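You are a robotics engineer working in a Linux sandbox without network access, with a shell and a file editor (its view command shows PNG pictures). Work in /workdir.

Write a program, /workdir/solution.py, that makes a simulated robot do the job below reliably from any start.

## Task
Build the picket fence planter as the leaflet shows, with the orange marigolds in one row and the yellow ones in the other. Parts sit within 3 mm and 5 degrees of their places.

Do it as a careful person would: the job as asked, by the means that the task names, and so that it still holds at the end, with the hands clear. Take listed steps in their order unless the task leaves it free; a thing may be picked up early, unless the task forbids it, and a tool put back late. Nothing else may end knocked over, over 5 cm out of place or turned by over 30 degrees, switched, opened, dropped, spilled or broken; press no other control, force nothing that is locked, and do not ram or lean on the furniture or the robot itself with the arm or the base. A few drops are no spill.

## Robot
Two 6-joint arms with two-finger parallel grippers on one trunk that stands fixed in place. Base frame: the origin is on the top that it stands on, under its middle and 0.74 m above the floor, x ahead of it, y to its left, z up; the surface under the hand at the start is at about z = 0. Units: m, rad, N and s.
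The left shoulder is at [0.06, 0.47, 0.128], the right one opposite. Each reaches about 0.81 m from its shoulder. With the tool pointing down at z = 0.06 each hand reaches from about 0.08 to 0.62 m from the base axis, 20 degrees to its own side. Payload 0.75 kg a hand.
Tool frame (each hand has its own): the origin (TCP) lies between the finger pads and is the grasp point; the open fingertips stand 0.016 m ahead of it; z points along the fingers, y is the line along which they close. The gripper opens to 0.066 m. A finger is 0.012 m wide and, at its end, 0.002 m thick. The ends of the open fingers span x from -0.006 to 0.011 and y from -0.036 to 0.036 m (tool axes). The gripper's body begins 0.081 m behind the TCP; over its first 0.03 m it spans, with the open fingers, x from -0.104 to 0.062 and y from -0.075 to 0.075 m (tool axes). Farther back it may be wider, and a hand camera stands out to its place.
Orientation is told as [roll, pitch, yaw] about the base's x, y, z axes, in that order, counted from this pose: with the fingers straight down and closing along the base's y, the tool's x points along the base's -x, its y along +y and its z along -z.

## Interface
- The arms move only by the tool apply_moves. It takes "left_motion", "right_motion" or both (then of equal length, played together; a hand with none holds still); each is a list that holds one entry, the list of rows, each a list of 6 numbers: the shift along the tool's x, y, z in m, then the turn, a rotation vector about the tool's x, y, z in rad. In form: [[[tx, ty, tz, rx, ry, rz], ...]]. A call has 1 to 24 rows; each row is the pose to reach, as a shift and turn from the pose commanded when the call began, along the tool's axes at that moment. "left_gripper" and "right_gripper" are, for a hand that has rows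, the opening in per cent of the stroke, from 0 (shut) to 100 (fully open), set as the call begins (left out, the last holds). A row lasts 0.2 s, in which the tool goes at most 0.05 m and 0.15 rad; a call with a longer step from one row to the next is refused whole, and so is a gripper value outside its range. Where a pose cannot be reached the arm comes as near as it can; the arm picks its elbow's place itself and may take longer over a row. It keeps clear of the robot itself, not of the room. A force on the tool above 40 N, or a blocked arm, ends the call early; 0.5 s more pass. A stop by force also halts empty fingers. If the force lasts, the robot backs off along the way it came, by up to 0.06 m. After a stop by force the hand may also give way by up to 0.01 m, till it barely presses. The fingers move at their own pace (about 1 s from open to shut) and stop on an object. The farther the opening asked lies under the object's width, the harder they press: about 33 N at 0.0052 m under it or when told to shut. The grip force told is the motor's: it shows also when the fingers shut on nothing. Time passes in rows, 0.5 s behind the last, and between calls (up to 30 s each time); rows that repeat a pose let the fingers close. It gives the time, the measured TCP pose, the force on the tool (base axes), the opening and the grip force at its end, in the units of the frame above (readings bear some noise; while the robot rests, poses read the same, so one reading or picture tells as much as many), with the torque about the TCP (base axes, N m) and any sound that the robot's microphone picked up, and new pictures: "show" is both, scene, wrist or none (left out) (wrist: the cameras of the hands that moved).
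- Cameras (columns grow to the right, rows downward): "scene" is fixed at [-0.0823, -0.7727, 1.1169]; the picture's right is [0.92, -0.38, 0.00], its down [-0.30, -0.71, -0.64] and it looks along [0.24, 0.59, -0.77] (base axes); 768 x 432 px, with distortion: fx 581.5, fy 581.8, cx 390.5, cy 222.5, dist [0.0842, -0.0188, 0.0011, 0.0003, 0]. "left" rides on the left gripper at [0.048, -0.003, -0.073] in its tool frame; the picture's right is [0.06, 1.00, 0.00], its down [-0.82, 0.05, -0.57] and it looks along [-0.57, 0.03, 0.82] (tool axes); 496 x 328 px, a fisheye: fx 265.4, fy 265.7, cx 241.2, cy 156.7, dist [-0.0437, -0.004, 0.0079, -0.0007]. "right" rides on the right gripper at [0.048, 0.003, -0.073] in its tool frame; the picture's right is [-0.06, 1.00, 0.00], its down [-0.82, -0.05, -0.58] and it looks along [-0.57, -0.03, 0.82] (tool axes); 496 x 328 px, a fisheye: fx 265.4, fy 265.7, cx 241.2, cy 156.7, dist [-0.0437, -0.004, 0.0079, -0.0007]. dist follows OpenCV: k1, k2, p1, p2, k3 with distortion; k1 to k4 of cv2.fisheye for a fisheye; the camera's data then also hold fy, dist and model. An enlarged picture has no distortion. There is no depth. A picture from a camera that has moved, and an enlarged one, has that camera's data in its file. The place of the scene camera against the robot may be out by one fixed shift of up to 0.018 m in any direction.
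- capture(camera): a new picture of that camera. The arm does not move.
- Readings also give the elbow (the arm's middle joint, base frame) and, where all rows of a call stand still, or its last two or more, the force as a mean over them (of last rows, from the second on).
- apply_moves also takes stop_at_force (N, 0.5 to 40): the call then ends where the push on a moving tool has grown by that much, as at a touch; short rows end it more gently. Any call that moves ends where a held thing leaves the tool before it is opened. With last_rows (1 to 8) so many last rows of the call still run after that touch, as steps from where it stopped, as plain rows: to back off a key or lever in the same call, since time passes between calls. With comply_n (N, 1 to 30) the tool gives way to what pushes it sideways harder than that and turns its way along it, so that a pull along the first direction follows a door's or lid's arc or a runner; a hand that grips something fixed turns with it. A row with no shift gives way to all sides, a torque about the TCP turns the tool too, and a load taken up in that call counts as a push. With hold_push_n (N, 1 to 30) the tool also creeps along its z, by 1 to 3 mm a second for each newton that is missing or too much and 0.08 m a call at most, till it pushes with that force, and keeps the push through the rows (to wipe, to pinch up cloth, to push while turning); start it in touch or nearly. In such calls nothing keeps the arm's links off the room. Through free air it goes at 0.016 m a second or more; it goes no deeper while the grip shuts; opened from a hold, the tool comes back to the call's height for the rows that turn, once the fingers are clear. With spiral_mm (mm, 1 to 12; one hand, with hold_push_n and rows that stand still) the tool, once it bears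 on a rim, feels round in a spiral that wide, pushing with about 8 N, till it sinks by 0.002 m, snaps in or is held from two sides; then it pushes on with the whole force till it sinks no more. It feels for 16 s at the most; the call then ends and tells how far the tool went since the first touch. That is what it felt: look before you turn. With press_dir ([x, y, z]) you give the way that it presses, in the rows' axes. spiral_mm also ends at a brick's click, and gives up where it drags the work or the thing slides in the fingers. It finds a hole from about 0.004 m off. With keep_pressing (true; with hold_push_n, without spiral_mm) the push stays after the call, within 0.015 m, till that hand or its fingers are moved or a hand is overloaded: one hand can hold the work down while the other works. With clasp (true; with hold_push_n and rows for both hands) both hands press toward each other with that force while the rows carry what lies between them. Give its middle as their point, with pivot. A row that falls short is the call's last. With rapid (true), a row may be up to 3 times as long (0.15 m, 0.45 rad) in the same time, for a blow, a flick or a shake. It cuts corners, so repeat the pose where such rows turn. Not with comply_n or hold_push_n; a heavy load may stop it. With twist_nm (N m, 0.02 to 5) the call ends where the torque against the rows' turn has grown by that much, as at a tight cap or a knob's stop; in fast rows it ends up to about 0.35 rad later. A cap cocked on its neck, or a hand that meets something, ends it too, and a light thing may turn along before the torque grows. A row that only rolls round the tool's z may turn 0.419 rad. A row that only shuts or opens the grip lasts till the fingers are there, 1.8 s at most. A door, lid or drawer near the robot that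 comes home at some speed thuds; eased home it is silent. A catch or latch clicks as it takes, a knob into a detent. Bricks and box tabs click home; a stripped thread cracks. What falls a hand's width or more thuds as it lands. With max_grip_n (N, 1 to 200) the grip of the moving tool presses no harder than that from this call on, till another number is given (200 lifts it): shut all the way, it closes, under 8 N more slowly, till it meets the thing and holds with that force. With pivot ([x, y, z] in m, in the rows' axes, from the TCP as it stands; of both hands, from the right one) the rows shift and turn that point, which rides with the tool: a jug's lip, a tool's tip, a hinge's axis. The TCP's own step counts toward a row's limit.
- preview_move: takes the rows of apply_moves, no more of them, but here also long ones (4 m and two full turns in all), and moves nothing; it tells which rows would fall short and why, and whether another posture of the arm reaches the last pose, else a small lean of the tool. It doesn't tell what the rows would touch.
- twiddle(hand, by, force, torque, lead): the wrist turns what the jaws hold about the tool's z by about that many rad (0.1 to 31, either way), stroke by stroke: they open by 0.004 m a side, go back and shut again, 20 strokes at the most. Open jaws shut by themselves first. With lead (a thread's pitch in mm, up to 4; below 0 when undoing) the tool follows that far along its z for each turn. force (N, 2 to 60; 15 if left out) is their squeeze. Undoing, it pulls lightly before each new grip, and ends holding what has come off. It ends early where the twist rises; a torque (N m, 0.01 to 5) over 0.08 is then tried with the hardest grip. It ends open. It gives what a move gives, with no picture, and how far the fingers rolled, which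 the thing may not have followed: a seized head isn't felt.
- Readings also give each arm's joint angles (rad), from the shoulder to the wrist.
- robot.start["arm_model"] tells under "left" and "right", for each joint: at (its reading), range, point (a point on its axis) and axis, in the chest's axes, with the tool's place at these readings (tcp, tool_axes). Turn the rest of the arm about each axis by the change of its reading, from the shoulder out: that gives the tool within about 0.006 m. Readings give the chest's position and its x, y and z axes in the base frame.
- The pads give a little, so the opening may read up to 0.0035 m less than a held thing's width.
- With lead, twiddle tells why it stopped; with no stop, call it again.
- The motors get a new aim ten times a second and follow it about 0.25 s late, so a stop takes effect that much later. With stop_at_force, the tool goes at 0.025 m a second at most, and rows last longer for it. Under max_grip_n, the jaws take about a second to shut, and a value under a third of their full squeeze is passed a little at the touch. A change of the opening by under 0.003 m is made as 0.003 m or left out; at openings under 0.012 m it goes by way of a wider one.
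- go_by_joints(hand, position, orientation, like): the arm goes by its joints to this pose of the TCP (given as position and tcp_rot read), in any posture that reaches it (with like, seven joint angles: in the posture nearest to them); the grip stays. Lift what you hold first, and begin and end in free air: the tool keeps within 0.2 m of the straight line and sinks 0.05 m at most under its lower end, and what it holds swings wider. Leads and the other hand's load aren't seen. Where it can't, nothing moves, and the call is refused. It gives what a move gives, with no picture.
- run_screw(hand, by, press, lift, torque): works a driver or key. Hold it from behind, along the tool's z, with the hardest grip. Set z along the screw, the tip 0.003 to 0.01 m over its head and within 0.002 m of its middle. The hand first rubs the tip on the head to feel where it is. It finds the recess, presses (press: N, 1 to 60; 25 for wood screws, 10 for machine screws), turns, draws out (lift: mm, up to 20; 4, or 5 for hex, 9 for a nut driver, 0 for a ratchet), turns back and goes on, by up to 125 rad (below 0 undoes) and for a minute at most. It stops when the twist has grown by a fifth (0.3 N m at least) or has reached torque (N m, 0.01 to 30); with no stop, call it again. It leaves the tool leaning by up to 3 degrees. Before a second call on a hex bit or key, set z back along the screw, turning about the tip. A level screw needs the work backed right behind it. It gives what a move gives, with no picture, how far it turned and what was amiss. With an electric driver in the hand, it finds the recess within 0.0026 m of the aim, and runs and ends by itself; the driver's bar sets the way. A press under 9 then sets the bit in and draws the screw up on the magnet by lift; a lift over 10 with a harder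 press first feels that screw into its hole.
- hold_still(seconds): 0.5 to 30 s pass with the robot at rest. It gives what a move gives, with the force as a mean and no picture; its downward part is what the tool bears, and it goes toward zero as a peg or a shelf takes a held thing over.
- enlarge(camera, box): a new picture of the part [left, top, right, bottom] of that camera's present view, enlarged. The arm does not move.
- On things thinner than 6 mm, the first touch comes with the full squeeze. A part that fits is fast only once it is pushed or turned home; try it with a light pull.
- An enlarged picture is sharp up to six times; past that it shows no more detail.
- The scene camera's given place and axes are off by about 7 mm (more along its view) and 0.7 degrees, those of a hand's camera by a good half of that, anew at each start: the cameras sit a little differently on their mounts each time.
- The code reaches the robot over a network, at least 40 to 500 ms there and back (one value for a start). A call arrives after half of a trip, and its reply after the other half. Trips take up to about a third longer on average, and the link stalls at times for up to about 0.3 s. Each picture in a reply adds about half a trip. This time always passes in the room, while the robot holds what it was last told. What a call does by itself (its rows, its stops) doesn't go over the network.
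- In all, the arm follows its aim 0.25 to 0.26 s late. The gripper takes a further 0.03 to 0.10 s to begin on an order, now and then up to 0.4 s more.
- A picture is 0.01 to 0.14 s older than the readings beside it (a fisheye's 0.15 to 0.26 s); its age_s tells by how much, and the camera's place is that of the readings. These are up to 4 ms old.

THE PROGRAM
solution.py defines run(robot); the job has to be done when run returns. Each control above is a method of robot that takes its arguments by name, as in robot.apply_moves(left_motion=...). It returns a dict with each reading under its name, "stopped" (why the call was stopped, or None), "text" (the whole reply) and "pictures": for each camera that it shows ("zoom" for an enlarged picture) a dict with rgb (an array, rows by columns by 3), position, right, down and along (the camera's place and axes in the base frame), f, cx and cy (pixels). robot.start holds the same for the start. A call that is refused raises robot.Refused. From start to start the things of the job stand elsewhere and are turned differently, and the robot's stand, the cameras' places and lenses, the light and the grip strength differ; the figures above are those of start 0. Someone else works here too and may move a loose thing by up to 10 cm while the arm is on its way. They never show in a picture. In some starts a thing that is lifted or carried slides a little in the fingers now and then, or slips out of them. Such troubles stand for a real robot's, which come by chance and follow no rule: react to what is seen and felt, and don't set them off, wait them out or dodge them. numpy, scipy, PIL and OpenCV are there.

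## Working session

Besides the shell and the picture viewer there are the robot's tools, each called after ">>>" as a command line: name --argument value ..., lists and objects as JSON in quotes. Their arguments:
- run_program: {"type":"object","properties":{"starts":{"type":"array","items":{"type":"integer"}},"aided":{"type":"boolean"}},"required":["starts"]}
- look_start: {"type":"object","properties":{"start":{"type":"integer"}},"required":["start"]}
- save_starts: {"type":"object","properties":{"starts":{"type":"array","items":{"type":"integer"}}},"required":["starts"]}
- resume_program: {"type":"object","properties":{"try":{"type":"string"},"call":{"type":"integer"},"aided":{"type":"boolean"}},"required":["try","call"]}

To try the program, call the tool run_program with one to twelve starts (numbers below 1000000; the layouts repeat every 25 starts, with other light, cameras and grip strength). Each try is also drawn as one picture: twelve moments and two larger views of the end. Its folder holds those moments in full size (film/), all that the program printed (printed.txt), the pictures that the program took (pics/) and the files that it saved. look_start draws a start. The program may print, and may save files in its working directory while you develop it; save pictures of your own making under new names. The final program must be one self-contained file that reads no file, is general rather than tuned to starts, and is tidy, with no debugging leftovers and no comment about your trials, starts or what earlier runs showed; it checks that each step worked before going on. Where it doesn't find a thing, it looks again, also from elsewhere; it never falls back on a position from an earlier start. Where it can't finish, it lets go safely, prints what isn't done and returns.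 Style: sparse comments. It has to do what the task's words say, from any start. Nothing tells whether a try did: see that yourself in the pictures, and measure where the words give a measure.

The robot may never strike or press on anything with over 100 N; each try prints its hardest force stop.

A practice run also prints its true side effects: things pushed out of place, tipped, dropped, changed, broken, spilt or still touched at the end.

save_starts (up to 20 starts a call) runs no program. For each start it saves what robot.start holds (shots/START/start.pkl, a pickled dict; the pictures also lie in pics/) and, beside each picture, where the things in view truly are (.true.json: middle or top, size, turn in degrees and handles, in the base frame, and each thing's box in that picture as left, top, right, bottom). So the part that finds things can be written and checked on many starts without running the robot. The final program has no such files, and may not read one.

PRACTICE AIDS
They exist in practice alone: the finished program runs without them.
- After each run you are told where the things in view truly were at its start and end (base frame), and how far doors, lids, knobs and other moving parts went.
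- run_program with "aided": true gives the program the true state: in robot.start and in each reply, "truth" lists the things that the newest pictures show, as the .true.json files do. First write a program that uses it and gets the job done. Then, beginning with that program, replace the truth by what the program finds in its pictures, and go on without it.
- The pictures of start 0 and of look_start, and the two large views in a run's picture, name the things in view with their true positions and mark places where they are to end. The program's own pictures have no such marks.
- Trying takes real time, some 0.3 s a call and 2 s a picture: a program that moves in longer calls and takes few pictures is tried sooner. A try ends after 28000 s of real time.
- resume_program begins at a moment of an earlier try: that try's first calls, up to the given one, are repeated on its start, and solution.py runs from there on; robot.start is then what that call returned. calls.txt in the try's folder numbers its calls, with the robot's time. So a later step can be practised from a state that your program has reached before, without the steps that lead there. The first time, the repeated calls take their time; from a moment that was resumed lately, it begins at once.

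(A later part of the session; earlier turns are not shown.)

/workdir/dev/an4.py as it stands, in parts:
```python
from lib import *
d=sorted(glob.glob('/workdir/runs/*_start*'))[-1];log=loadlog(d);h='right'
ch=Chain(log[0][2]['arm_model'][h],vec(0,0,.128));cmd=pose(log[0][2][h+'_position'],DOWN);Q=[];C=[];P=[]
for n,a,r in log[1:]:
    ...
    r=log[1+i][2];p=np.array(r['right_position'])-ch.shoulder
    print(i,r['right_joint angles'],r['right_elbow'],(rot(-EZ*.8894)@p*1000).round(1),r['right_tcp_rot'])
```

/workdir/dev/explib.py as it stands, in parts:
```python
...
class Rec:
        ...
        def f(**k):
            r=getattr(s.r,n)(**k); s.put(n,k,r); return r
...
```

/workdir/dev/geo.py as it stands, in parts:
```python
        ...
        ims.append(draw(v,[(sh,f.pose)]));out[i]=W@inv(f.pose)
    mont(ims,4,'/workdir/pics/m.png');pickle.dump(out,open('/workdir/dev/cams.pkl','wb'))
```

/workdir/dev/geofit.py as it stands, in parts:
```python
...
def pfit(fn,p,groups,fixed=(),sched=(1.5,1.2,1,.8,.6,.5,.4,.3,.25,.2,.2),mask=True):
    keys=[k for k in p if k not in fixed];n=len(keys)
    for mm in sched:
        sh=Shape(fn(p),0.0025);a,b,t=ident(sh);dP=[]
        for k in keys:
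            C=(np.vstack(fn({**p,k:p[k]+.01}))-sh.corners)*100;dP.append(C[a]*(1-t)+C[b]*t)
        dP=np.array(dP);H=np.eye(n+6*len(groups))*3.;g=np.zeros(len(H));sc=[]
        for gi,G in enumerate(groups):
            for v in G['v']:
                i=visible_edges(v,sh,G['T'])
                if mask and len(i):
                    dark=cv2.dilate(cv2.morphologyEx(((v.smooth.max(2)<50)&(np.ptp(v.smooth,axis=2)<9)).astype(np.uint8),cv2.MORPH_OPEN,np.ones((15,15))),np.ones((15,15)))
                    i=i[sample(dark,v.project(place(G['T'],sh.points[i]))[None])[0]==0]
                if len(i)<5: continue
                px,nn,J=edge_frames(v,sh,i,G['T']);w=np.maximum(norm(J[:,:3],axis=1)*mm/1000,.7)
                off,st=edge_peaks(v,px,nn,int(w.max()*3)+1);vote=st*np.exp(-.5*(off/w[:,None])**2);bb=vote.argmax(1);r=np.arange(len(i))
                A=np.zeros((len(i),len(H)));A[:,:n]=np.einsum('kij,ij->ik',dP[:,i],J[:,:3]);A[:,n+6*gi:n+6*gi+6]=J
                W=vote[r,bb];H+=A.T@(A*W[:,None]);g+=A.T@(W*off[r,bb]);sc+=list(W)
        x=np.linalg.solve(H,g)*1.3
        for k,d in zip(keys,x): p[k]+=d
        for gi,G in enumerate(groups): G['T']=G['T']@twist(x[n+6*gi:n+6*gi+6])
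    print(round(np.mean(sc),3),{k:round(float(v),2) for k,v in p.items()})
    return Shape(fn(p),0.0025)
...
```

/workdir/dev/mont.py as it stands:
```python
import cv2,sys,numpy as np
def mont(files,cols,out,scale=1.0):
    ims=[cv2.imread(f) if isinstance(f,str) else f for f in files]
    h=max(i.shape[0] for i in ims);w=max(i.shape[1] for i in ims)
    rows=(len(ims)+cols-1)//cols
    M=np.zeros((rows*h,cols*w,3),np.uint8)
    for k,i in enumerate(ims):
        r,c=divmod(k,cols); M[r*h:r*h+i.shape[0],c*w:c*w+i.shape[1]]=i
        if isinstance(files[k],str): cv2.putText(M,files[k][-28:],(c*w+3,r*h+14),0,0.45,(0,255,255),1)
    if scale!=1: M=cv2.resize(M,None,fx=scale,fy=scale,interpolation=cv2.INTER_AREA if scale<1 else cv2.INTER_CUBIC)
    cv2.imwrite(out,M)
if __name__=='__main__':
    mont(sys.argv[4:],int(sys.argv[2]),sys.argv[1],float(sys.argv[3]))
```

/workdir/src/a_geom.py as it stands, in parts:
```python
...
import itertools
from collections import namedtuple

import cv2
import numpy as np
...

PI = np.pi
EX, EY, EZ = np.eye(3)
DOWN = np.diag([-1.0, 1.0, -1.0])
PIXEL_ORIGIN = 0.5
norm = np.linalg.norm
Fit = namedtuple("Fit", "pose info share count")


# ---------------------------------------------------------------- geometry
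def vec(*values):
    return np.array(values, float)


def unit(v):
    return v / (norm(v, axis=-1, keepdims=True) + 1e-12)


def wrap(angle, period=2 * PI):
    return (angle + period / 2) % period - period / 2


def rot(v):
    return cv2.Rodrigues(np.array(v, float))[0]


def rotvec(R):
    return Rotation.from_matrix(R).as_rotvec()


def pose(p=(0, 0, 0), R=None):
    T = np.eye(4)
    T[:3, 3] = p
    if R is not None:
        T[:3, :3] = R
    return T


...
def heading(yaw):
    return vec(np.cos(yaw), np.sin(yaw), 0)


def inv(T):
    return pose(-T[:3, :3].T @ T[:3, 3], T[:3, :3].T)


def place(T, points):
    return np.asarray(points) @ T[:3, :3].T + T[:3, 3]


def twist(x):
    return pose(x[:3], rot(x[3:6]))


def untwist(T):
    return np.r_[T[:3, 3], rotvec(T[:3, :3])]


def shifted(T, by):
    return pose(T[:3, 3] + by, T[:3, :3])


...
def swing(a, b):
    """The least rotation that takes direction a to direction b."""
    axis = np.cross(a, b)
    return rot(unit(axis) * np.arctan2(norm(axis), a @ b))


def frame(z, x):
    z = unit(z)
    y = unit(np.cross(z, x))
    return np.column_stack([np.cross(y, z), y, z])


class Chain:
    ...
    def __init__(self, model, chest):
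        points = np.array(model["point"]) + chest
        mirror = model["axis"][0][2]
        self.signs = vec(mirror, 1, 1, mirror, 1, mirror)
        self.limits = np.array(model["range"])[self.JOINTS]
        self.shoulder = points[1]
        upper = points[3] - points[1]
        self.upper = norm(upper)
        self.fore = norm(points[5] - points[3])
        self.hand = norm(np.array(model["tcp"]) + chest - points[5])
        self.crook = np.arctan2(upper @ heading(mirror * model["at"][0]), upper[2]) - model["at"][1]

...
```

View /workdir/pics/m.png

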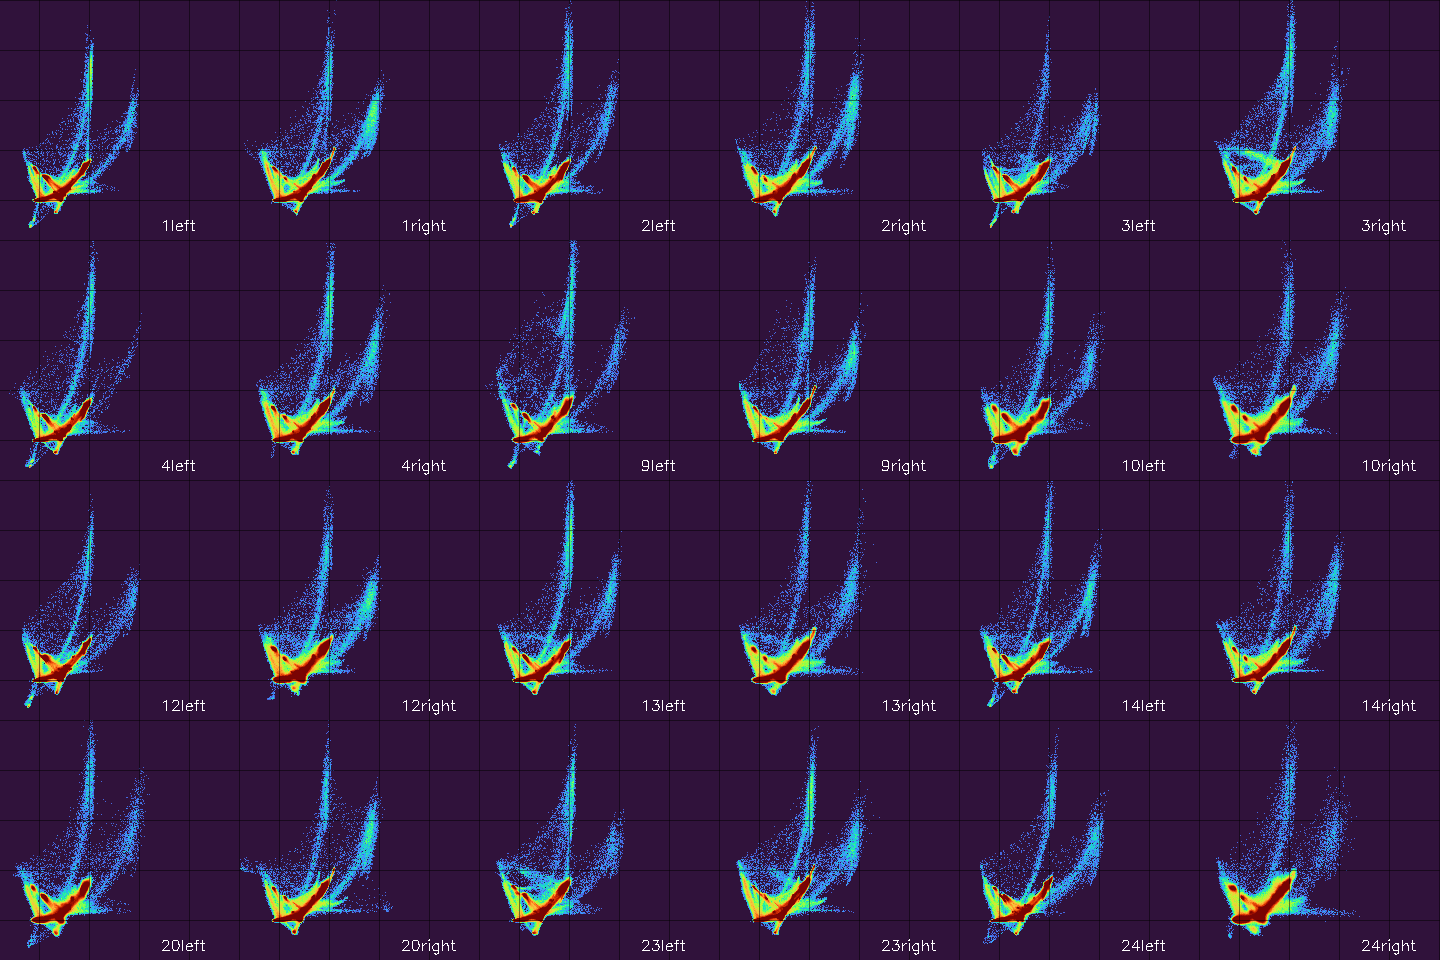

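```bash
cd /workdir && mkdir -p old && cp src/*.py old/ && python - <<'E'
s=open('src/a_geom.py').read()
s=s.replace('''def shifted(T, by):''','''def adjoint(T):
    """Takes a small motion told in the axes of T to the axes that T is told in."""
    A = np.kron(np.eye(2), T[:3, :3])
    A[:3, 3:] = cross(T[:3, 3], T[:3, :3].T).T
    return A


def shifted(T, by):''')
s=s.replace('''def wrap(angle''','''def cross(a, b):
    return a[..., [1, 2, 0]] * b[..., [2, 0, 1]] - a[..., [2, 0, 1]] * b[..., [1, 2, 0]]


def wrap(angle''').replace('np.cross','cross')
s=s.replace('from collections import namedtuple\n','from collections import namedtuple\nfrom functools import cache, cached_property\n')
s=s.replace('Fit = namedtuple("Fit", "pose info share count")','Fit = namedtuple("Fit", "pose info share count")\nSight = namedtuple("Sight", "view camera blockers")\nrng = np.random.default_rng(0)')
s=s.replace('PI = np.pi\n','PI = np.pi\nMM = 0.001\nDEG = PI / 180\n')
s=s.replace('''        self.signs = vec(mirror, 1, 1, mirror, 1, mirror)\n''','')
open('src/a_geom.py','w').write(s)
E
cat > src/b_vision.py <<'E'


# ---------------------------------------------------------------- shapes

class Shape:
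    """A union of convex solids, given by their corners in millimetres."""

    def __init__(self, solids, holes=()):
        self.solids = [np.array(s, float) * MM for s in solids]
        self.holes = holes
        self.corners = np.vstack(self.solids)
        self.low, self.high = self.corners.min(axis=0), self.corners.max(axis=0)
        self.faces = []
        for corners in self.solids:
            planes = ConvexHull(corners).equations
            self.faces.append(planes[np.unique(np.round(planes, 5) + 0.0, axis=0, return_index=True)[1]])
        most = max(map(len, self.faces))
        self.planes = np.array([np.vstack([f] + [f[:1]] * (most - len(f))) for f in self.faces])

    def segments(self):
        for corners, planes in zip(self.solids, self.faces):
            on = np.abs(corners @ planes[:, :3].T + planes[:, 3]) < 1e-7
            for i, j in itertools.combinations(range(len(corners)), 2):
                if (on[i] & on[j]).sum() >= 2:
                    yield corners[i], corners[j]

    def wire(self, step):
        points = np.vstack([np.linspace(a, b, 2 + int(norm(b - a) / step)) for a, b in self.segments()])
        return np.unique(points.round(5), axis=0)

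    @cached_property
    def edges(self):
        points, along = [], []
        for a, b in self.segments():
            if norm(b - a) > 2.8 * MM:
                n = np.clip(int(norm(b - a) / (4 * MM)), 2, 40)
                points += list(np.linspace(a, b, n + 2)[1:-1])
                along += [unit(b - a)] * n
        points, along = np.array(points), np.array(along)
        u = unit(cross(along, vec(0.31, 0.57, 0.76)))
        buried = sum(self.distance(points + 1e-4 * (u * np.cos(a) + cross(along, u) * np.sin(a))) < 0
                     for a in np.arange(24) * PI / 12)
        real = (buried != 12) & (buried < 23)
        out = np.array([heading(a) for a in np.arange(14) * PI / 7])
        return (np.vstack([points[real]] + [hole + HOLE_RADIUS * out for hole in self.holes]),
                np.vstack([along[real]] + [cross(EZ, out)] * len(self.holes)))

    def outline(self, eye):
        """Points on the edges seen from eye, their directions and how rough they are."""
        points, along = self.edges
        seen = ~self.hides(eye, points, -2e-5)
        return points[seen], along[seen], np.zeros(seen.sum())

    def distance(self, points):
        """A lower bound on the distance to the shape, negative inside."""
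        return (self.planes[..., :3] @ points.T + self.planes[..., 3:]).max(axis=1).min(axis=0)

    def hides(self, eye, points, grow):
        at_eye = (self.planes[..., :3] @ eye + self.planes[..., 3] - grow)[..., None].astype(np.float32)
        rate = self.planes[..., :3].astype(np.float32) @ (points - eye).T.astype(np.float32) + 1e-12
        meet = -at_eye / rate
        enter = np.where(rate < 0, meet, 0).max(axis=1)
        leave = np.where(rate > 0, meet, 1).min(axis=1)
        return np.any(np.maximum(enter, 0) < np.minimum(leave, 1), axis=0)


def slab(x, y, z):
    """Corners of a box or rectangle; a lone x or y is a half width."""
    spans = [(-v, v) if np.isscalar(v) else v for v in (x, y)]
    return np.array(list(itertools.product(*spans, np.atleast_1d(z))), float)


def stack(*layers):
    return np.vstack([slab(*layer) for layer in layers])


def mirrored(solids, x=(1, -1), y=(1, -1)):
    return [s * (i, j, 1) for s in solids for i in x for j in y]


def turned(profile, sides=8):
    return np.array([r * heading(2 * PI * k / sides) + z * EZ for z, r in profile for k in range(sides)])


# ---------------------------------------------------------------- pictures

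COLOURS = {
    "table": lambda red, blue, light: (abs(red) < 0.09) & (abs(blue) < 0.08),
    "green": lambda red, blue, light: (red < 0.02 - 0.15 * np.minimum(blue + 0.3, 0)) & (blue < -0.15) & (light > 22),
    "wood": lambda red, blue, light: (abs(red - 0.46) < 0.14) & (abs(blue + 0.36) < 0.21) & (light > 30),
    "white": lambda red, blue, light: (abs(red - 0.22) < 0.09) & (abs(blue + 0.04) < 0.1) & (light > 62),
    "yellow": lambda red, blue, light: (abs(red - 0.42) < 0.2) & (blue < -0.7) & (light > 25),
    "orange": lambda red, blue, light: (red > 0.66) & (blue < -0.3) & (light > 25),
}


class View:
    """One picture with its lens; points are given in the camera's frame."""

    def __init__(self, picture, cast=(0, 0)):
        rgb = picture["rgb"]
        self.size = vec(rgb.shape[1], rgb.shape[0])
        self.f = picture["f"]
        self.scale = vec(self.f, picture.get("fy", self.f))
        self.centre = vec(picture["cx"], picture["cy"]) - PIXEL_ORIGIN
        self.fisheye = picture.get("model") == "fisheye"
        self.dist = picture["dist"] if self.fisheye else np.zeros(4)
        axes = np.column_stack([picture["right"], picture["down"], picture["along"]])
        self.told = pose(picture["position"], rot(rotvec(axes)))
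        self.smooth = cv2.GaussianBlur(rgb.astype(np.float32), (0, 0), 0.8)
        self.cast = cast

    def bend(self, a):
        k, s = self.dist, a * a
        return 1 + s * (k[0] + s * (k[1] + s * (k[2] + s * k[3])))

    def project(self, P):
        off = norm(P[..., :2], axis=-1, keepdims=True) + 1e-12
        depth = np.maximum(P[..., 2:], 1e-4)
        a = np.arctan2(off, depth) if self.fisheye else off / depth
        return P[..., :2] / off * a * self.bend(a) * self.scale + self.centre

    def rays(self, pixels):
        u = (np.asarray(pixels, float) - self.centre) / self.scale
        a = off = norm(u, axis=-1, keepdims=True) + 1e-12
        for _ in range(5):
            a = off / self.bend(a)
        if not self.fisheye:
            a = np.arctan(a)
        return np.concatenate([u / off * np.sin(a), np.cos(a)], axis=-1)

    def inside(self, pixels, margin=3):
        return np.all((pixels >= margin) & (pixels <= self.size - 1 - margin), axis=-1)

    @cached_property
    def chroma(self):
        """Red and blue against green, counted from the table's colour, and the brightness."""
        red, green, blue = cv2.split(np.log(self.smooth + 3))
        return red - green - self.cast[0], blue - green - self.cast[1], self.smooth.max(axis=2)

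    def mask(self, colour):
        return COLOURS[colour](*self.chroma).astype(np.float32)

    def table_colour(self):
        red, blue, light = self.chroma
        table = (light > 40) & (red < -0.08) & (blue > -0.2)
        return float(np.median(red[table])), float(np.median(blue[table]))

    def blobs(self, colour, thinnest):
        mask = cv2.morphologyEx(self.mask(colour).astype(np.uint8), cv2.MORPH_OPEN, np.ones((thinnest, thinnest)))
        return [c[:, 0] for c in cv2.findContours(mask, cv2.RETR_EXTERNAL, cv2.CHAIN_APPROX_NONE)[0]]


def sample(image, pixels):
    """Values at an (n, m, 2) array of pixel places."""
    return cv2.remap(image, pixels.astype(np.float32), None, cv2.INTER_LINEAR, borderMode=cv2.BORDER_REPLICATE)


def in_sight(sight, points):
    """Which points lie in the picture with no blocker, given as (shape, pose, margin), in front."""
    seen = sight.view.inside(sight.view.project(place(inv(sight.camera), points)), 4)
    for shape, at, grow in sight.blockers:
        if seen.any():
            back = inv(at)
            seen[seen] = ~shape.hides(place(back, sight.camera[:3, 3]), place(back, points[seen]), grow)
    return seen


def edge_frames(sight, shape, T):
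    """For each edge point in sight: its pixel, its normal and how it moves with the pose."""
    view, local = sight.view, inv(sight.camera) @ T
    points, along, rough = shape.outline(inv(local)[:3, 3])
    P, D = place(local, points), along @ local[:3, :3].T
    keep = in_sight(sight, place(T, points)) & (norm(cross(unit(P), D), axis=1) > 0.25)
    points, P, D = points[keep], P[keep], D[keep]
    across = unit(cross(P, D))
    pixels = view.project(P)
    normal = unit(view.project(P + 1e-5 * D) - pixels)[:, ::-1] * (1, -1)
    gain = np.sum((view.project(P + 1e-5 * across) - pixels) * normal, axis=1) / 1e-5
    across = across @ local[:3, :3]
    return pixels, normal, gain[:, None] * np.hstack([across, cross(points, across)]), rough[keep]


def edge_peaks(view, pixels, normal, reach):
    """Offsets and strengths of the contrast peaks across each edge point."""
    steps = np.arange(-reach - 2, reach + 3)
    line = pixels[:, None] + steps[None, :, None] * normal[:, None]
    side = (normal[:, ::-1] * (1, -1))[:, None]
    profile = sum(sample(view.smooth, line + k * side) for k in (-1.5, 0, 1.5)) / 3
    level = profile[:, 2:-2].mean(axis=2) + 40
    slope = norm(profile[:, 2:] - profile[:, :-2], axis=2)
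    a, b, c = slope[:, :-2], slope[:, 1:-1], slope[:, 2:]
    slant = norm(sample(view.smooth, line + side) - sample(view.smooth, line - side), axis=2)[:, 2:-2]
    offset = steps[2:-2] + np.clip(0.5 * (a - c) / np.minimum(a - 2 * b + c, -1e-6), -0.5, 0.5)
    strength = np.clip(((b - slant) / level - 0.02) / 0.08, 0, 1) * ((b >= a) & (b > c))
    return offset, strength


def measure_edges(sights, shape, T, reach):
    frames = [(s.view, *edge_frames(s, shape, T)) for s in sights]
    frames = [f for f in frames if len(f[1])]
    if sum(len(f[1]) for f in frames) < 12:
        return None
    J, rough = np.vstack([f[3] for f in frames]), np.concatenate([f[4] for f in frames])
    gain = norm(J[:, :3], axis=1)
    peaks = [edge_peaks(*f[:3], int(np.clip(np.percentile(gain, 90) * reach, 4, 90))) for f in frames]
    return J, gain, rough, np.vstack([p[0] for p in peaks]), np.vstack([p[1] for p in peaks])


def search_edges(sights, shape, T, spread, reach):
    """A coarse match among random poses around T."""
    measured = measure_edges(sights, shape, T, reach)
    if measured is None:
        return T
    J, gain, _, _, strength = (m[::1 + len(measured[0]) // 400] for m in measured)
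    middle, rows = strength.shape[1] // 2 + 1, np.arange(len(J))[:, None]
    tries = rng.normal(size=(3000, 6)) * spread * rng.uniform(0.2, 1.3, (3000, 1))
    for width in np.geomspace(max(reach / 7, 0.5 * MM), 0.5 * MM, 6):
        size = max(1.0, width * np.median(gain))
        tent = -np.abs(np.arange(-int(2 * size), int(2 * size) + 1))[None] / (2 * size + 1)
        near = np.pad(ndimage.grey_dilation(strength, structure=tent), ((0, 0), (1, 1)))
        score = near[rows, np.clip(np.rint(J @ tries.T).astype(int) + middle, 0, 2 * middle)].sum(axis=0)
        best = tries[np.argsort(-score)[:40]]
        metric = J.T @ J / (len(J) * size ** 2) + np.diag(9 / spread ** 2)
        steps = rng.normal(size=(1200, 6)) @ np.linalg.cholesky(np.linalg.inv(metric)).T
        tries = np.vstack([best, np.repeat(best, 30, axis=0) + 0.6 * steps])
    return T @ twist(best[0])


def fit_edges(sights, shape, guess, spread, reach=6 * MM):
    """Refines a pose; returns it, its information and the share of its edges that were found."""
    spread = np.repeat(spread, 6 // len(spread))
    stiff = np.diag(1 / spread ** 2)
    T = search_edges(sights, shape, guess, spread, reach) if reach else guess
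    for coarse in (1.2 * MM, 0.7 * MM):
        measured = measure_edges(sights, shape, T, 3 * MM)
        if measured is None:
            return Fit(guess, np.zeros((6, 6)), 0.0, 0)
        J, gain, rough, offset, strength = measured
        drift, x, rows = untwist(inv(guess) @ T), np.zeros(6), np.arange(len(J))
        for fine in np.geomspace(coarse, coarse / 2, 5):
            width = np.maximum((fine + rough) * gain, 0.6 + 0.4 * fine / MM)
            vote = strength * np.exp(-0.5 * ((offset - (J @ x)[:, None]) / width[:, None]) ** 2)
            best = vote.argmax(axis=1)
            found = vote[rows, best]
            weight = found / np.maximum(width, 1.0) ** 2
            info = J.T @ (J * weight[:, None])
            x = np.linalg.solve(info + stiff, J.T @ (weight * offset[rows, best]) - stiff @ drift)
        T = T @ twist(x)
    return Fit(T, info, found.mean(), len(found))
E
cat > dev/lib.py <<'E'
import os; os.environ["OPENBLAS_NUM_THREADS"]="1"
import sys,json,pickle,glob,os,time
sys.path.insert(0,'/workdir/dev')
for _f in sorted(glob.glob('/workdir/src/*.py')): exec(compile(open(_f).read(),_f,'exec'))
from mont import mont
np.set_printoptions(precision=4,suppress=True,linewidth=200)
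def loadpic(f):
    p=json.load(open(f[:-4]+'.json')); p={k:(np.array(v) if isinstance(v,list) else v) for k,v in p.items()}
    p['rgb']=cv2.imread(f)[...,::-1].copy(); return p
def loadlog(d):
    out=[];f=open(d+'/log.pkl','rb')
    while True:
        try: out.append(pickle.load(f))
        except EOFError: return out
def rd(r,h): return pose(r[h+'_position'],Rotation.from_euler('xyz',r[h+'_tcp_rot']).as_matrix()@DOWN)
def draw(s,items,S=1,im=None,r=12):
    if im is None: im=cv2.resize(s.view.smooth[...,::-1].astype(np.uint8),None,fx=S,fy=S,interpolation=cv2.INTER_CUBIC)
    for k,(sh,T) in enumerate(items):
        for p in edge_frames(s,sh,T)[0]:
            cv2.circle(im,tuple(int(round(c)) for c in ((p+.5)*S-.5)*16),r,[(0,0,255),(0,255,255),(255,0,255),(255,255,0)][k%4],-1,cv2.LINE_AA,4)
    return im
E
cat > dev/fing.py <<'E'
from lib import *
HOLE_RADIUS=.003
import lib; lib.HOLE_RADIUS=.003
class Lines:
    def __init__(s,p,gap):
        P=[];A=[];g=gap/2*1000+p['g']
        for sg in(1,-1):
            for a,b,n in (((-6,g,16),(6,g,16),8),((-6,g,16),(-6-p['xi'],g+p['yi'],-24),16),((6,g+p['t'],16),(6+p['xo'],g+p['t']+p['yo'],-14),16)):
                a,b=vec(*a)*(1,sg,1)*MM,vec(*b)*(1,sg,1)*MM
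                P+=list(np.linspace(a,b,n+2)[1:-1]);A+=[unit(b-a)]*n
        s.P,s.A=np.array(P),np.array(A)
    def outline(s,eye): return s.P,s.A,np.zeros(len(s.P))
if __name__=='__main__':
  G=[]
  for s in (1,2,3,4,9,10,12,13,14,20,23,24):
    d=f'runs/009_start{s}';log=loadlog(d);Z=sorted(glob.glob(d+'/pics/*_zoom.png'));k=0
    for n,a,r in log:
        if 't' in r: last=r
        if n=='enlarge' and k<4:
            h=a['camera'];v=View(loadpic(Z[k]));k+=1
            G.append((s,h,Sight(v,inv(rd(last,h))@v.told,()),last[h+'_finger_gap']))
  p=dict(g=0,xi=14,yi=1.5,t=1.5,xo=10,yo=9)
  ims=[]
  for s,h,si,gap in G[:12]:
    L=Lines(p,gap);f=fit_edges([si],L,pose((.003,0,0)),(.004,.007),reach=.012)
    print(s,h,gap,round(f.share,2),untwist(f.pose)*1000)
    ims.append(draw(si,[(L,f.pose)])[100:400])
  mont(ims,3,'pics/m.png');pickle.dump(G,open('/tmp/fing.pkl','wb'))
E
python dev/fing.py
```

```text
1 left 0.0194 0.45 [-1.0607 -2.0365 -0.5996 -1.5631 16.0725  2.2226]
1 left 0.0658 0.37 [ 1.3499 -1.2415 -7.2729  3.7413  5.9474  2.2457]
1 right 0.02 0.43 [ 1.3741 -1.5883  1.7752  7.4363  9.5008 -4.6651]
1 right 0.0658 0.34 [ 3.7678 -1.5462 -6.6273  2.3097  1.9555  1.2244]
2 left 0.0194 0.4 [ 2.6107 -3.4128 -1.5255 -1.1262 11.9379  1.5272]
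2 left 0.0659 0.46 [ 8.1316 -3.4227 -1.6775 -3.6663 -5.6588  6.586 ]
2 right 0.0198 0.46 [-0.2854  0.7704 -0.0631  1.3402 15.2146 -2.3466]
2 right 0.0659 0.45 [ 4.3188  0.8161  0.3705  0.75   -9.4518  0.8678]
3 left 0.0203 0.42 [ 5.3301 -0.5131 -1.4571 -1.5187 14.0668  2.2581]
3 left 0.0658 0.34 [  8.5999  -0.6167 -11.95     0.0423  -1.873    0.0113]
3 right 0.0195 0.43 [ 0.5121  3.8573  0.1097  0.6226 13.7464 -0.1732]
3 right 0.0657 0.38 [ 3.4052  3.8261 -8.8718  5.5108  2.5295 -1.1562]
```

View /workdir/pics/m.png

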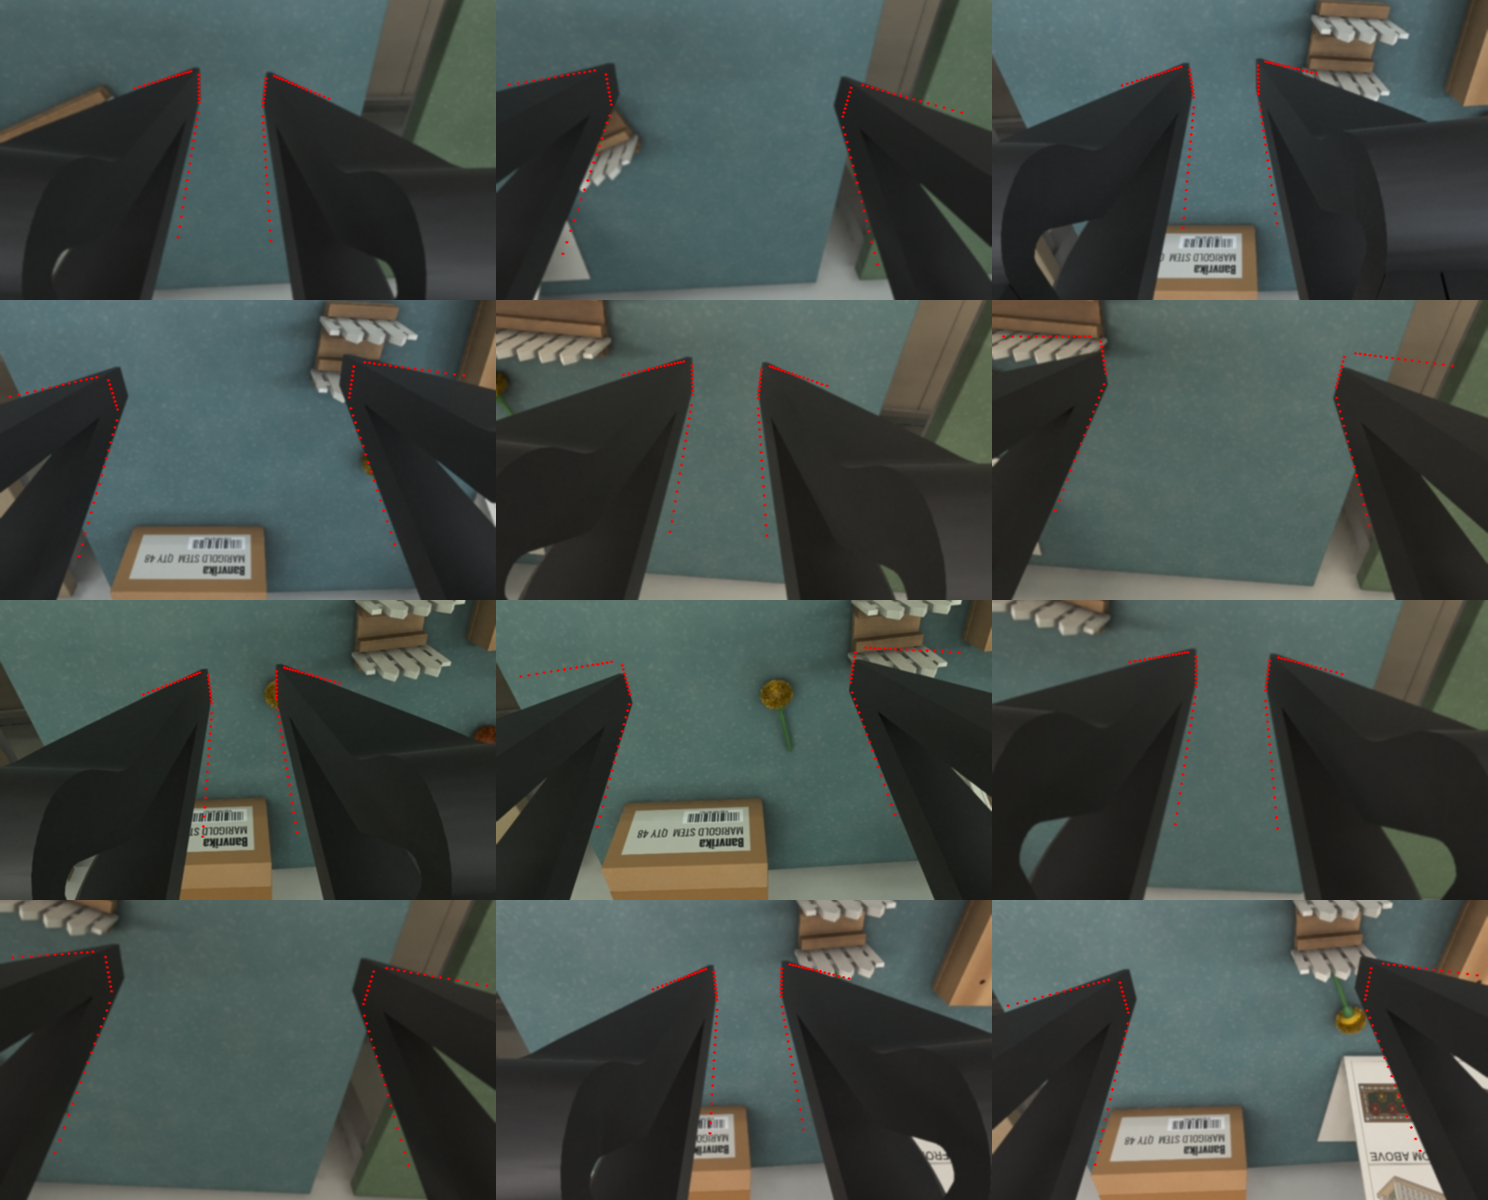

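```bash
cd /workdir && cat > dev/fing2.py <<'E'
from fing import *
G=pickle.load(open('/tmp/fing.pkl','rb'))
class L2(Lines):
    def __init__(s,p,gap):
        P=[];A=[];g=gap/2*1000+p['g'];w=p['w']
        for sg in(1,-1):
            for a,b,n in (((-w,g,16),(w,g,16),8),((-w,g,16),(-w-p['xi'],g+p['yi'],-24),16),((w,g+p['t'],16),(w+p['xo'],g+p['t']+p['yo'],-14),16)):
                a,b=vec(*a)*(1,sg,1)*MM,vec(*b)*(1,sg,1)*MM
                P+=list(np.linspace(a,b,n+2)[1:-1]);A+=[unit(b-a)]*n
        s.P,s.A=np.array(P),np.array(A)
    def outline(s,eye): return s.P,s.A,np.arange(len(s.P))*1e-12
p=dict(g=0,w=6,xi=12,yi=3.5,t=1.5,xo=7,yo=12)
K=list(p);n=len(K);N=len(G)//2
for rnd in range(3):
  T=[max((fit_edges([G[2*i+k][2]],L2(p,G[2*i+k][3]),pose((.003,0,0)),(.004,.005),reach=.012) for k in(0,1)),key=lambda f:f.share).pose for i in range(N)]
  for w in (6,5,4,3,3,2,2,1.5,1,1,1):
    H=np.diag(np.r_[[.5]*n,np.tile([1/.004**2]*3+[1/.005**2]*3,N)]);g=-H@np.r_[np.zeros(n),np.concatenate([untwist(t)-[.003,0,0,0,0,0] for t in T])];sc=[]
    for j,(s,h,si,gap) in enumerate(G):
        L=L2(p,gap);px,nn,J,ix=edge_frames(si,L,T[j//2]);ix=np.rint(ix*1e12).astype(int)
        dP=np.array([(L2({**p,k:p[k]+.01},gap).P-L.P)[ix]*100 for k in K])
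        off,st=edge_peaks(si.view,px,nn,int(3*w)+1);vote=st*np.exp(-.5*(off/w)**2);b=vote.argmax(1);r=np.arange(len(b));W=vote[r,b]
        A=np.zeros((len(b),len(H)));A[:,:n]=np.einsum('kij,ij->ik',dP,J[:,:3]);A[:,n+6*(j//2):n+6*(j//2)+6]=J
        H+=A.T@(A*W[:,None]);g+=A.T@(W*off[r,b]);sc.append(W.mean())
    x=np.linalg.solve(H,g)
    for k,d in zip(K,x):p[k]+=d
    T=[t@twist(x[n+6*i:n+6*i+6]) for i,t in enumerate(T)]
  X=np.array([untwist(t) for t in T])*1000
  print({k:round(float(v),2) for k,v in p.items()},np.mean(sc),np.min(sc),X.mean(0),X.std(0))
print(np.round(sc,2));print(X[:,:3].T.round(1))
E
python dev/fing2.py; D=runs/006_start0/pics; python - <<'E'
import sys;sys.path.insert(0,'/workdir/dev')
from lib import *
D='/workdir/runs/006_start0/pics/'
a=cv2.imread(D+'021_zoom.png')[190:360,110:400];b=cv2.imread(D+'018_zoom.png')[135:375,110:420]
Z=sorted(glob.glob('/workdir/runs/007_start5/pics/*_zoom.png'))[-3:]
ims=[cv2.resize(cv2.convertScaleAbs(i,alpha=1.6),None,fx=2.5,fy=2.5,interpolation=cv2.INTER_CUBIC) for i in (a,b,cv2.imread(Z[0])[140:420,90:350],cv2.imread(Z[1])[140:420,120:380])]
mont(ims,2,'/workdir/pics/m.png')
E
```

```text
{'g': -0.1, 'w': 4.94, 'xi': 14.55, 'yi': 4.08, 't': 2.02, 'xo': 5.99, 'yo': 13.36} 0.9441969026833495 0.8060863118897175 [ 2.618   0.1903  0.3687 -1.0749  0.0294 -0.3576] [2.9245 1.9618 3.0433 5.7756 3.2978 5.7813]
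{'g': -0.1, 'w': 4.94, 'xi': 14.55, 'yi': 4.08, 't': 2.02, 'xo': 5.99, 'yo': 13.36} 0.9441547869083444 0.8059662082308531 [ 2.6178  0.1903  0.3686 -1.0757  0.0294 -0.3594] [2.9245 1.9618 3.0433 5.7753 3.2989 5.7807]
{'g': -0.1, 'w': 4.94, 'xi': 14.55, 'yi': 4.08, 't': 2.02, 'xo': 5.99, 'yo': 13.36} 0.9441459525892401 0.8060522382211861 [ 2.6178  0.1903  0.3688 -1.0746  0.0295 -0.3586] [2.9245 1.9618 3.0433 5.7757 3.2992 5.7804]
[0.89 0.89 0.91 0.9  0.99 0.99 0.99 0.99 0.98 0.98 0.94 0.98 0.93 0.97 0.9  0.88 0.94 0.91 0.95 0.91 0.9  0.88 0.99 0.98 0.97 0.98 0.95 0.98 0.99 0.99 0.96 0.95 0.97 0.94 0.96 0.93 0.95 0.89 0.93
 0.95 0.96 0.97 0.92 0.93 0.81 0.91 0.96 0.98]
[[ 0.5  2.7  4.7  1.4  7.7  2.5  2.5  4.9  4.6  6.1  1.3  1.1 -1.1  6.2 -5.3  2.4  0.3  3.9  0.8  2.4 -1.6  7.6  3.4  3.8]
 [-1.8 -2.2 -3.5  0.6 -0.5  3.8  0.3 -1.6  1.3 -2.4 -1.1  4.4  3.7  2.  -0.6  0.   2.1  1.3  0.1  0.3 -0.2  0.8 -0.9 -1.3]
 [ 0.6  3.3 -2.   0.2 -1.9 -0.1 -1.3 -1.8  1.3 -0.2  0.5  1.9  4.7  1.1  1.8 -0.8  1.5 -3.8  6.5 -0.1  1.3 -5.6  7.  -5.3]]
```

View /workdir/pics/m.png

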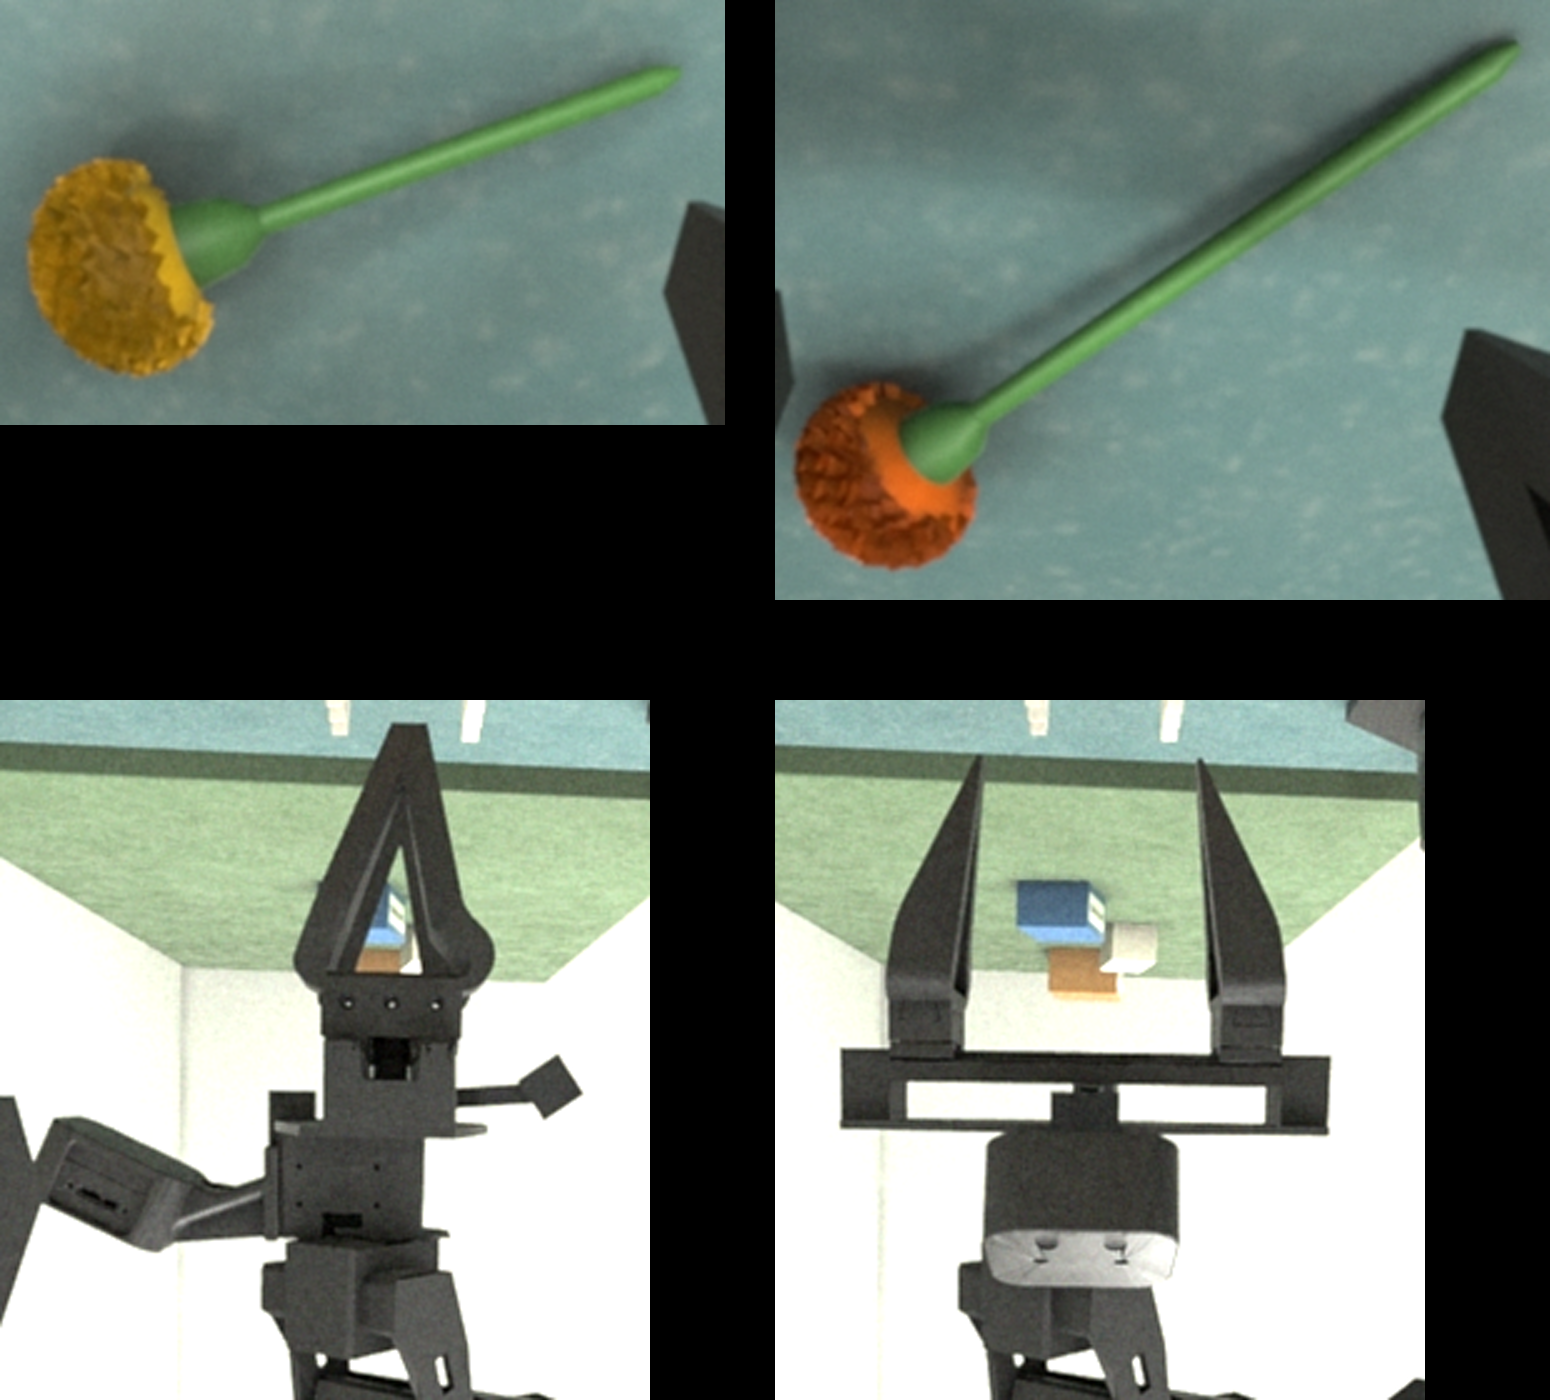

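```bash
cd /workdir
sed -i "s#d=sorted(glob.glob('/workdir/runs/\*_start\*'))\[-1\]#d='/workdir/runs/008_start4'#; /^for i in list/,\$d" dev/an4.py && cat >> dev/an4.py <<'E'
t=np.array([r['t'] for n,a,r in log[1:]]);nr=np.array([len(a[h+'_motion'][0]) for n,a,r in log[1:]]);print(np.diff(t)[:20])
pickle.dump((t,nr,Q,C),open('/tmp/fr.pkl','wb'))
E
python dev/an4.py
```

```text
Traceback (most recent call last):
  File "/workdir/dev/an4.py", line 6, in <module>
    q=np.array(r[h+'_joint angles'])[ch.JOINTS]*ch.signs;J=ch.jacobian(q);F=ch.forward(q)
                                                ^^^^^^^^
AttributeError: 'Chain' object has no attribute 'signs'
```

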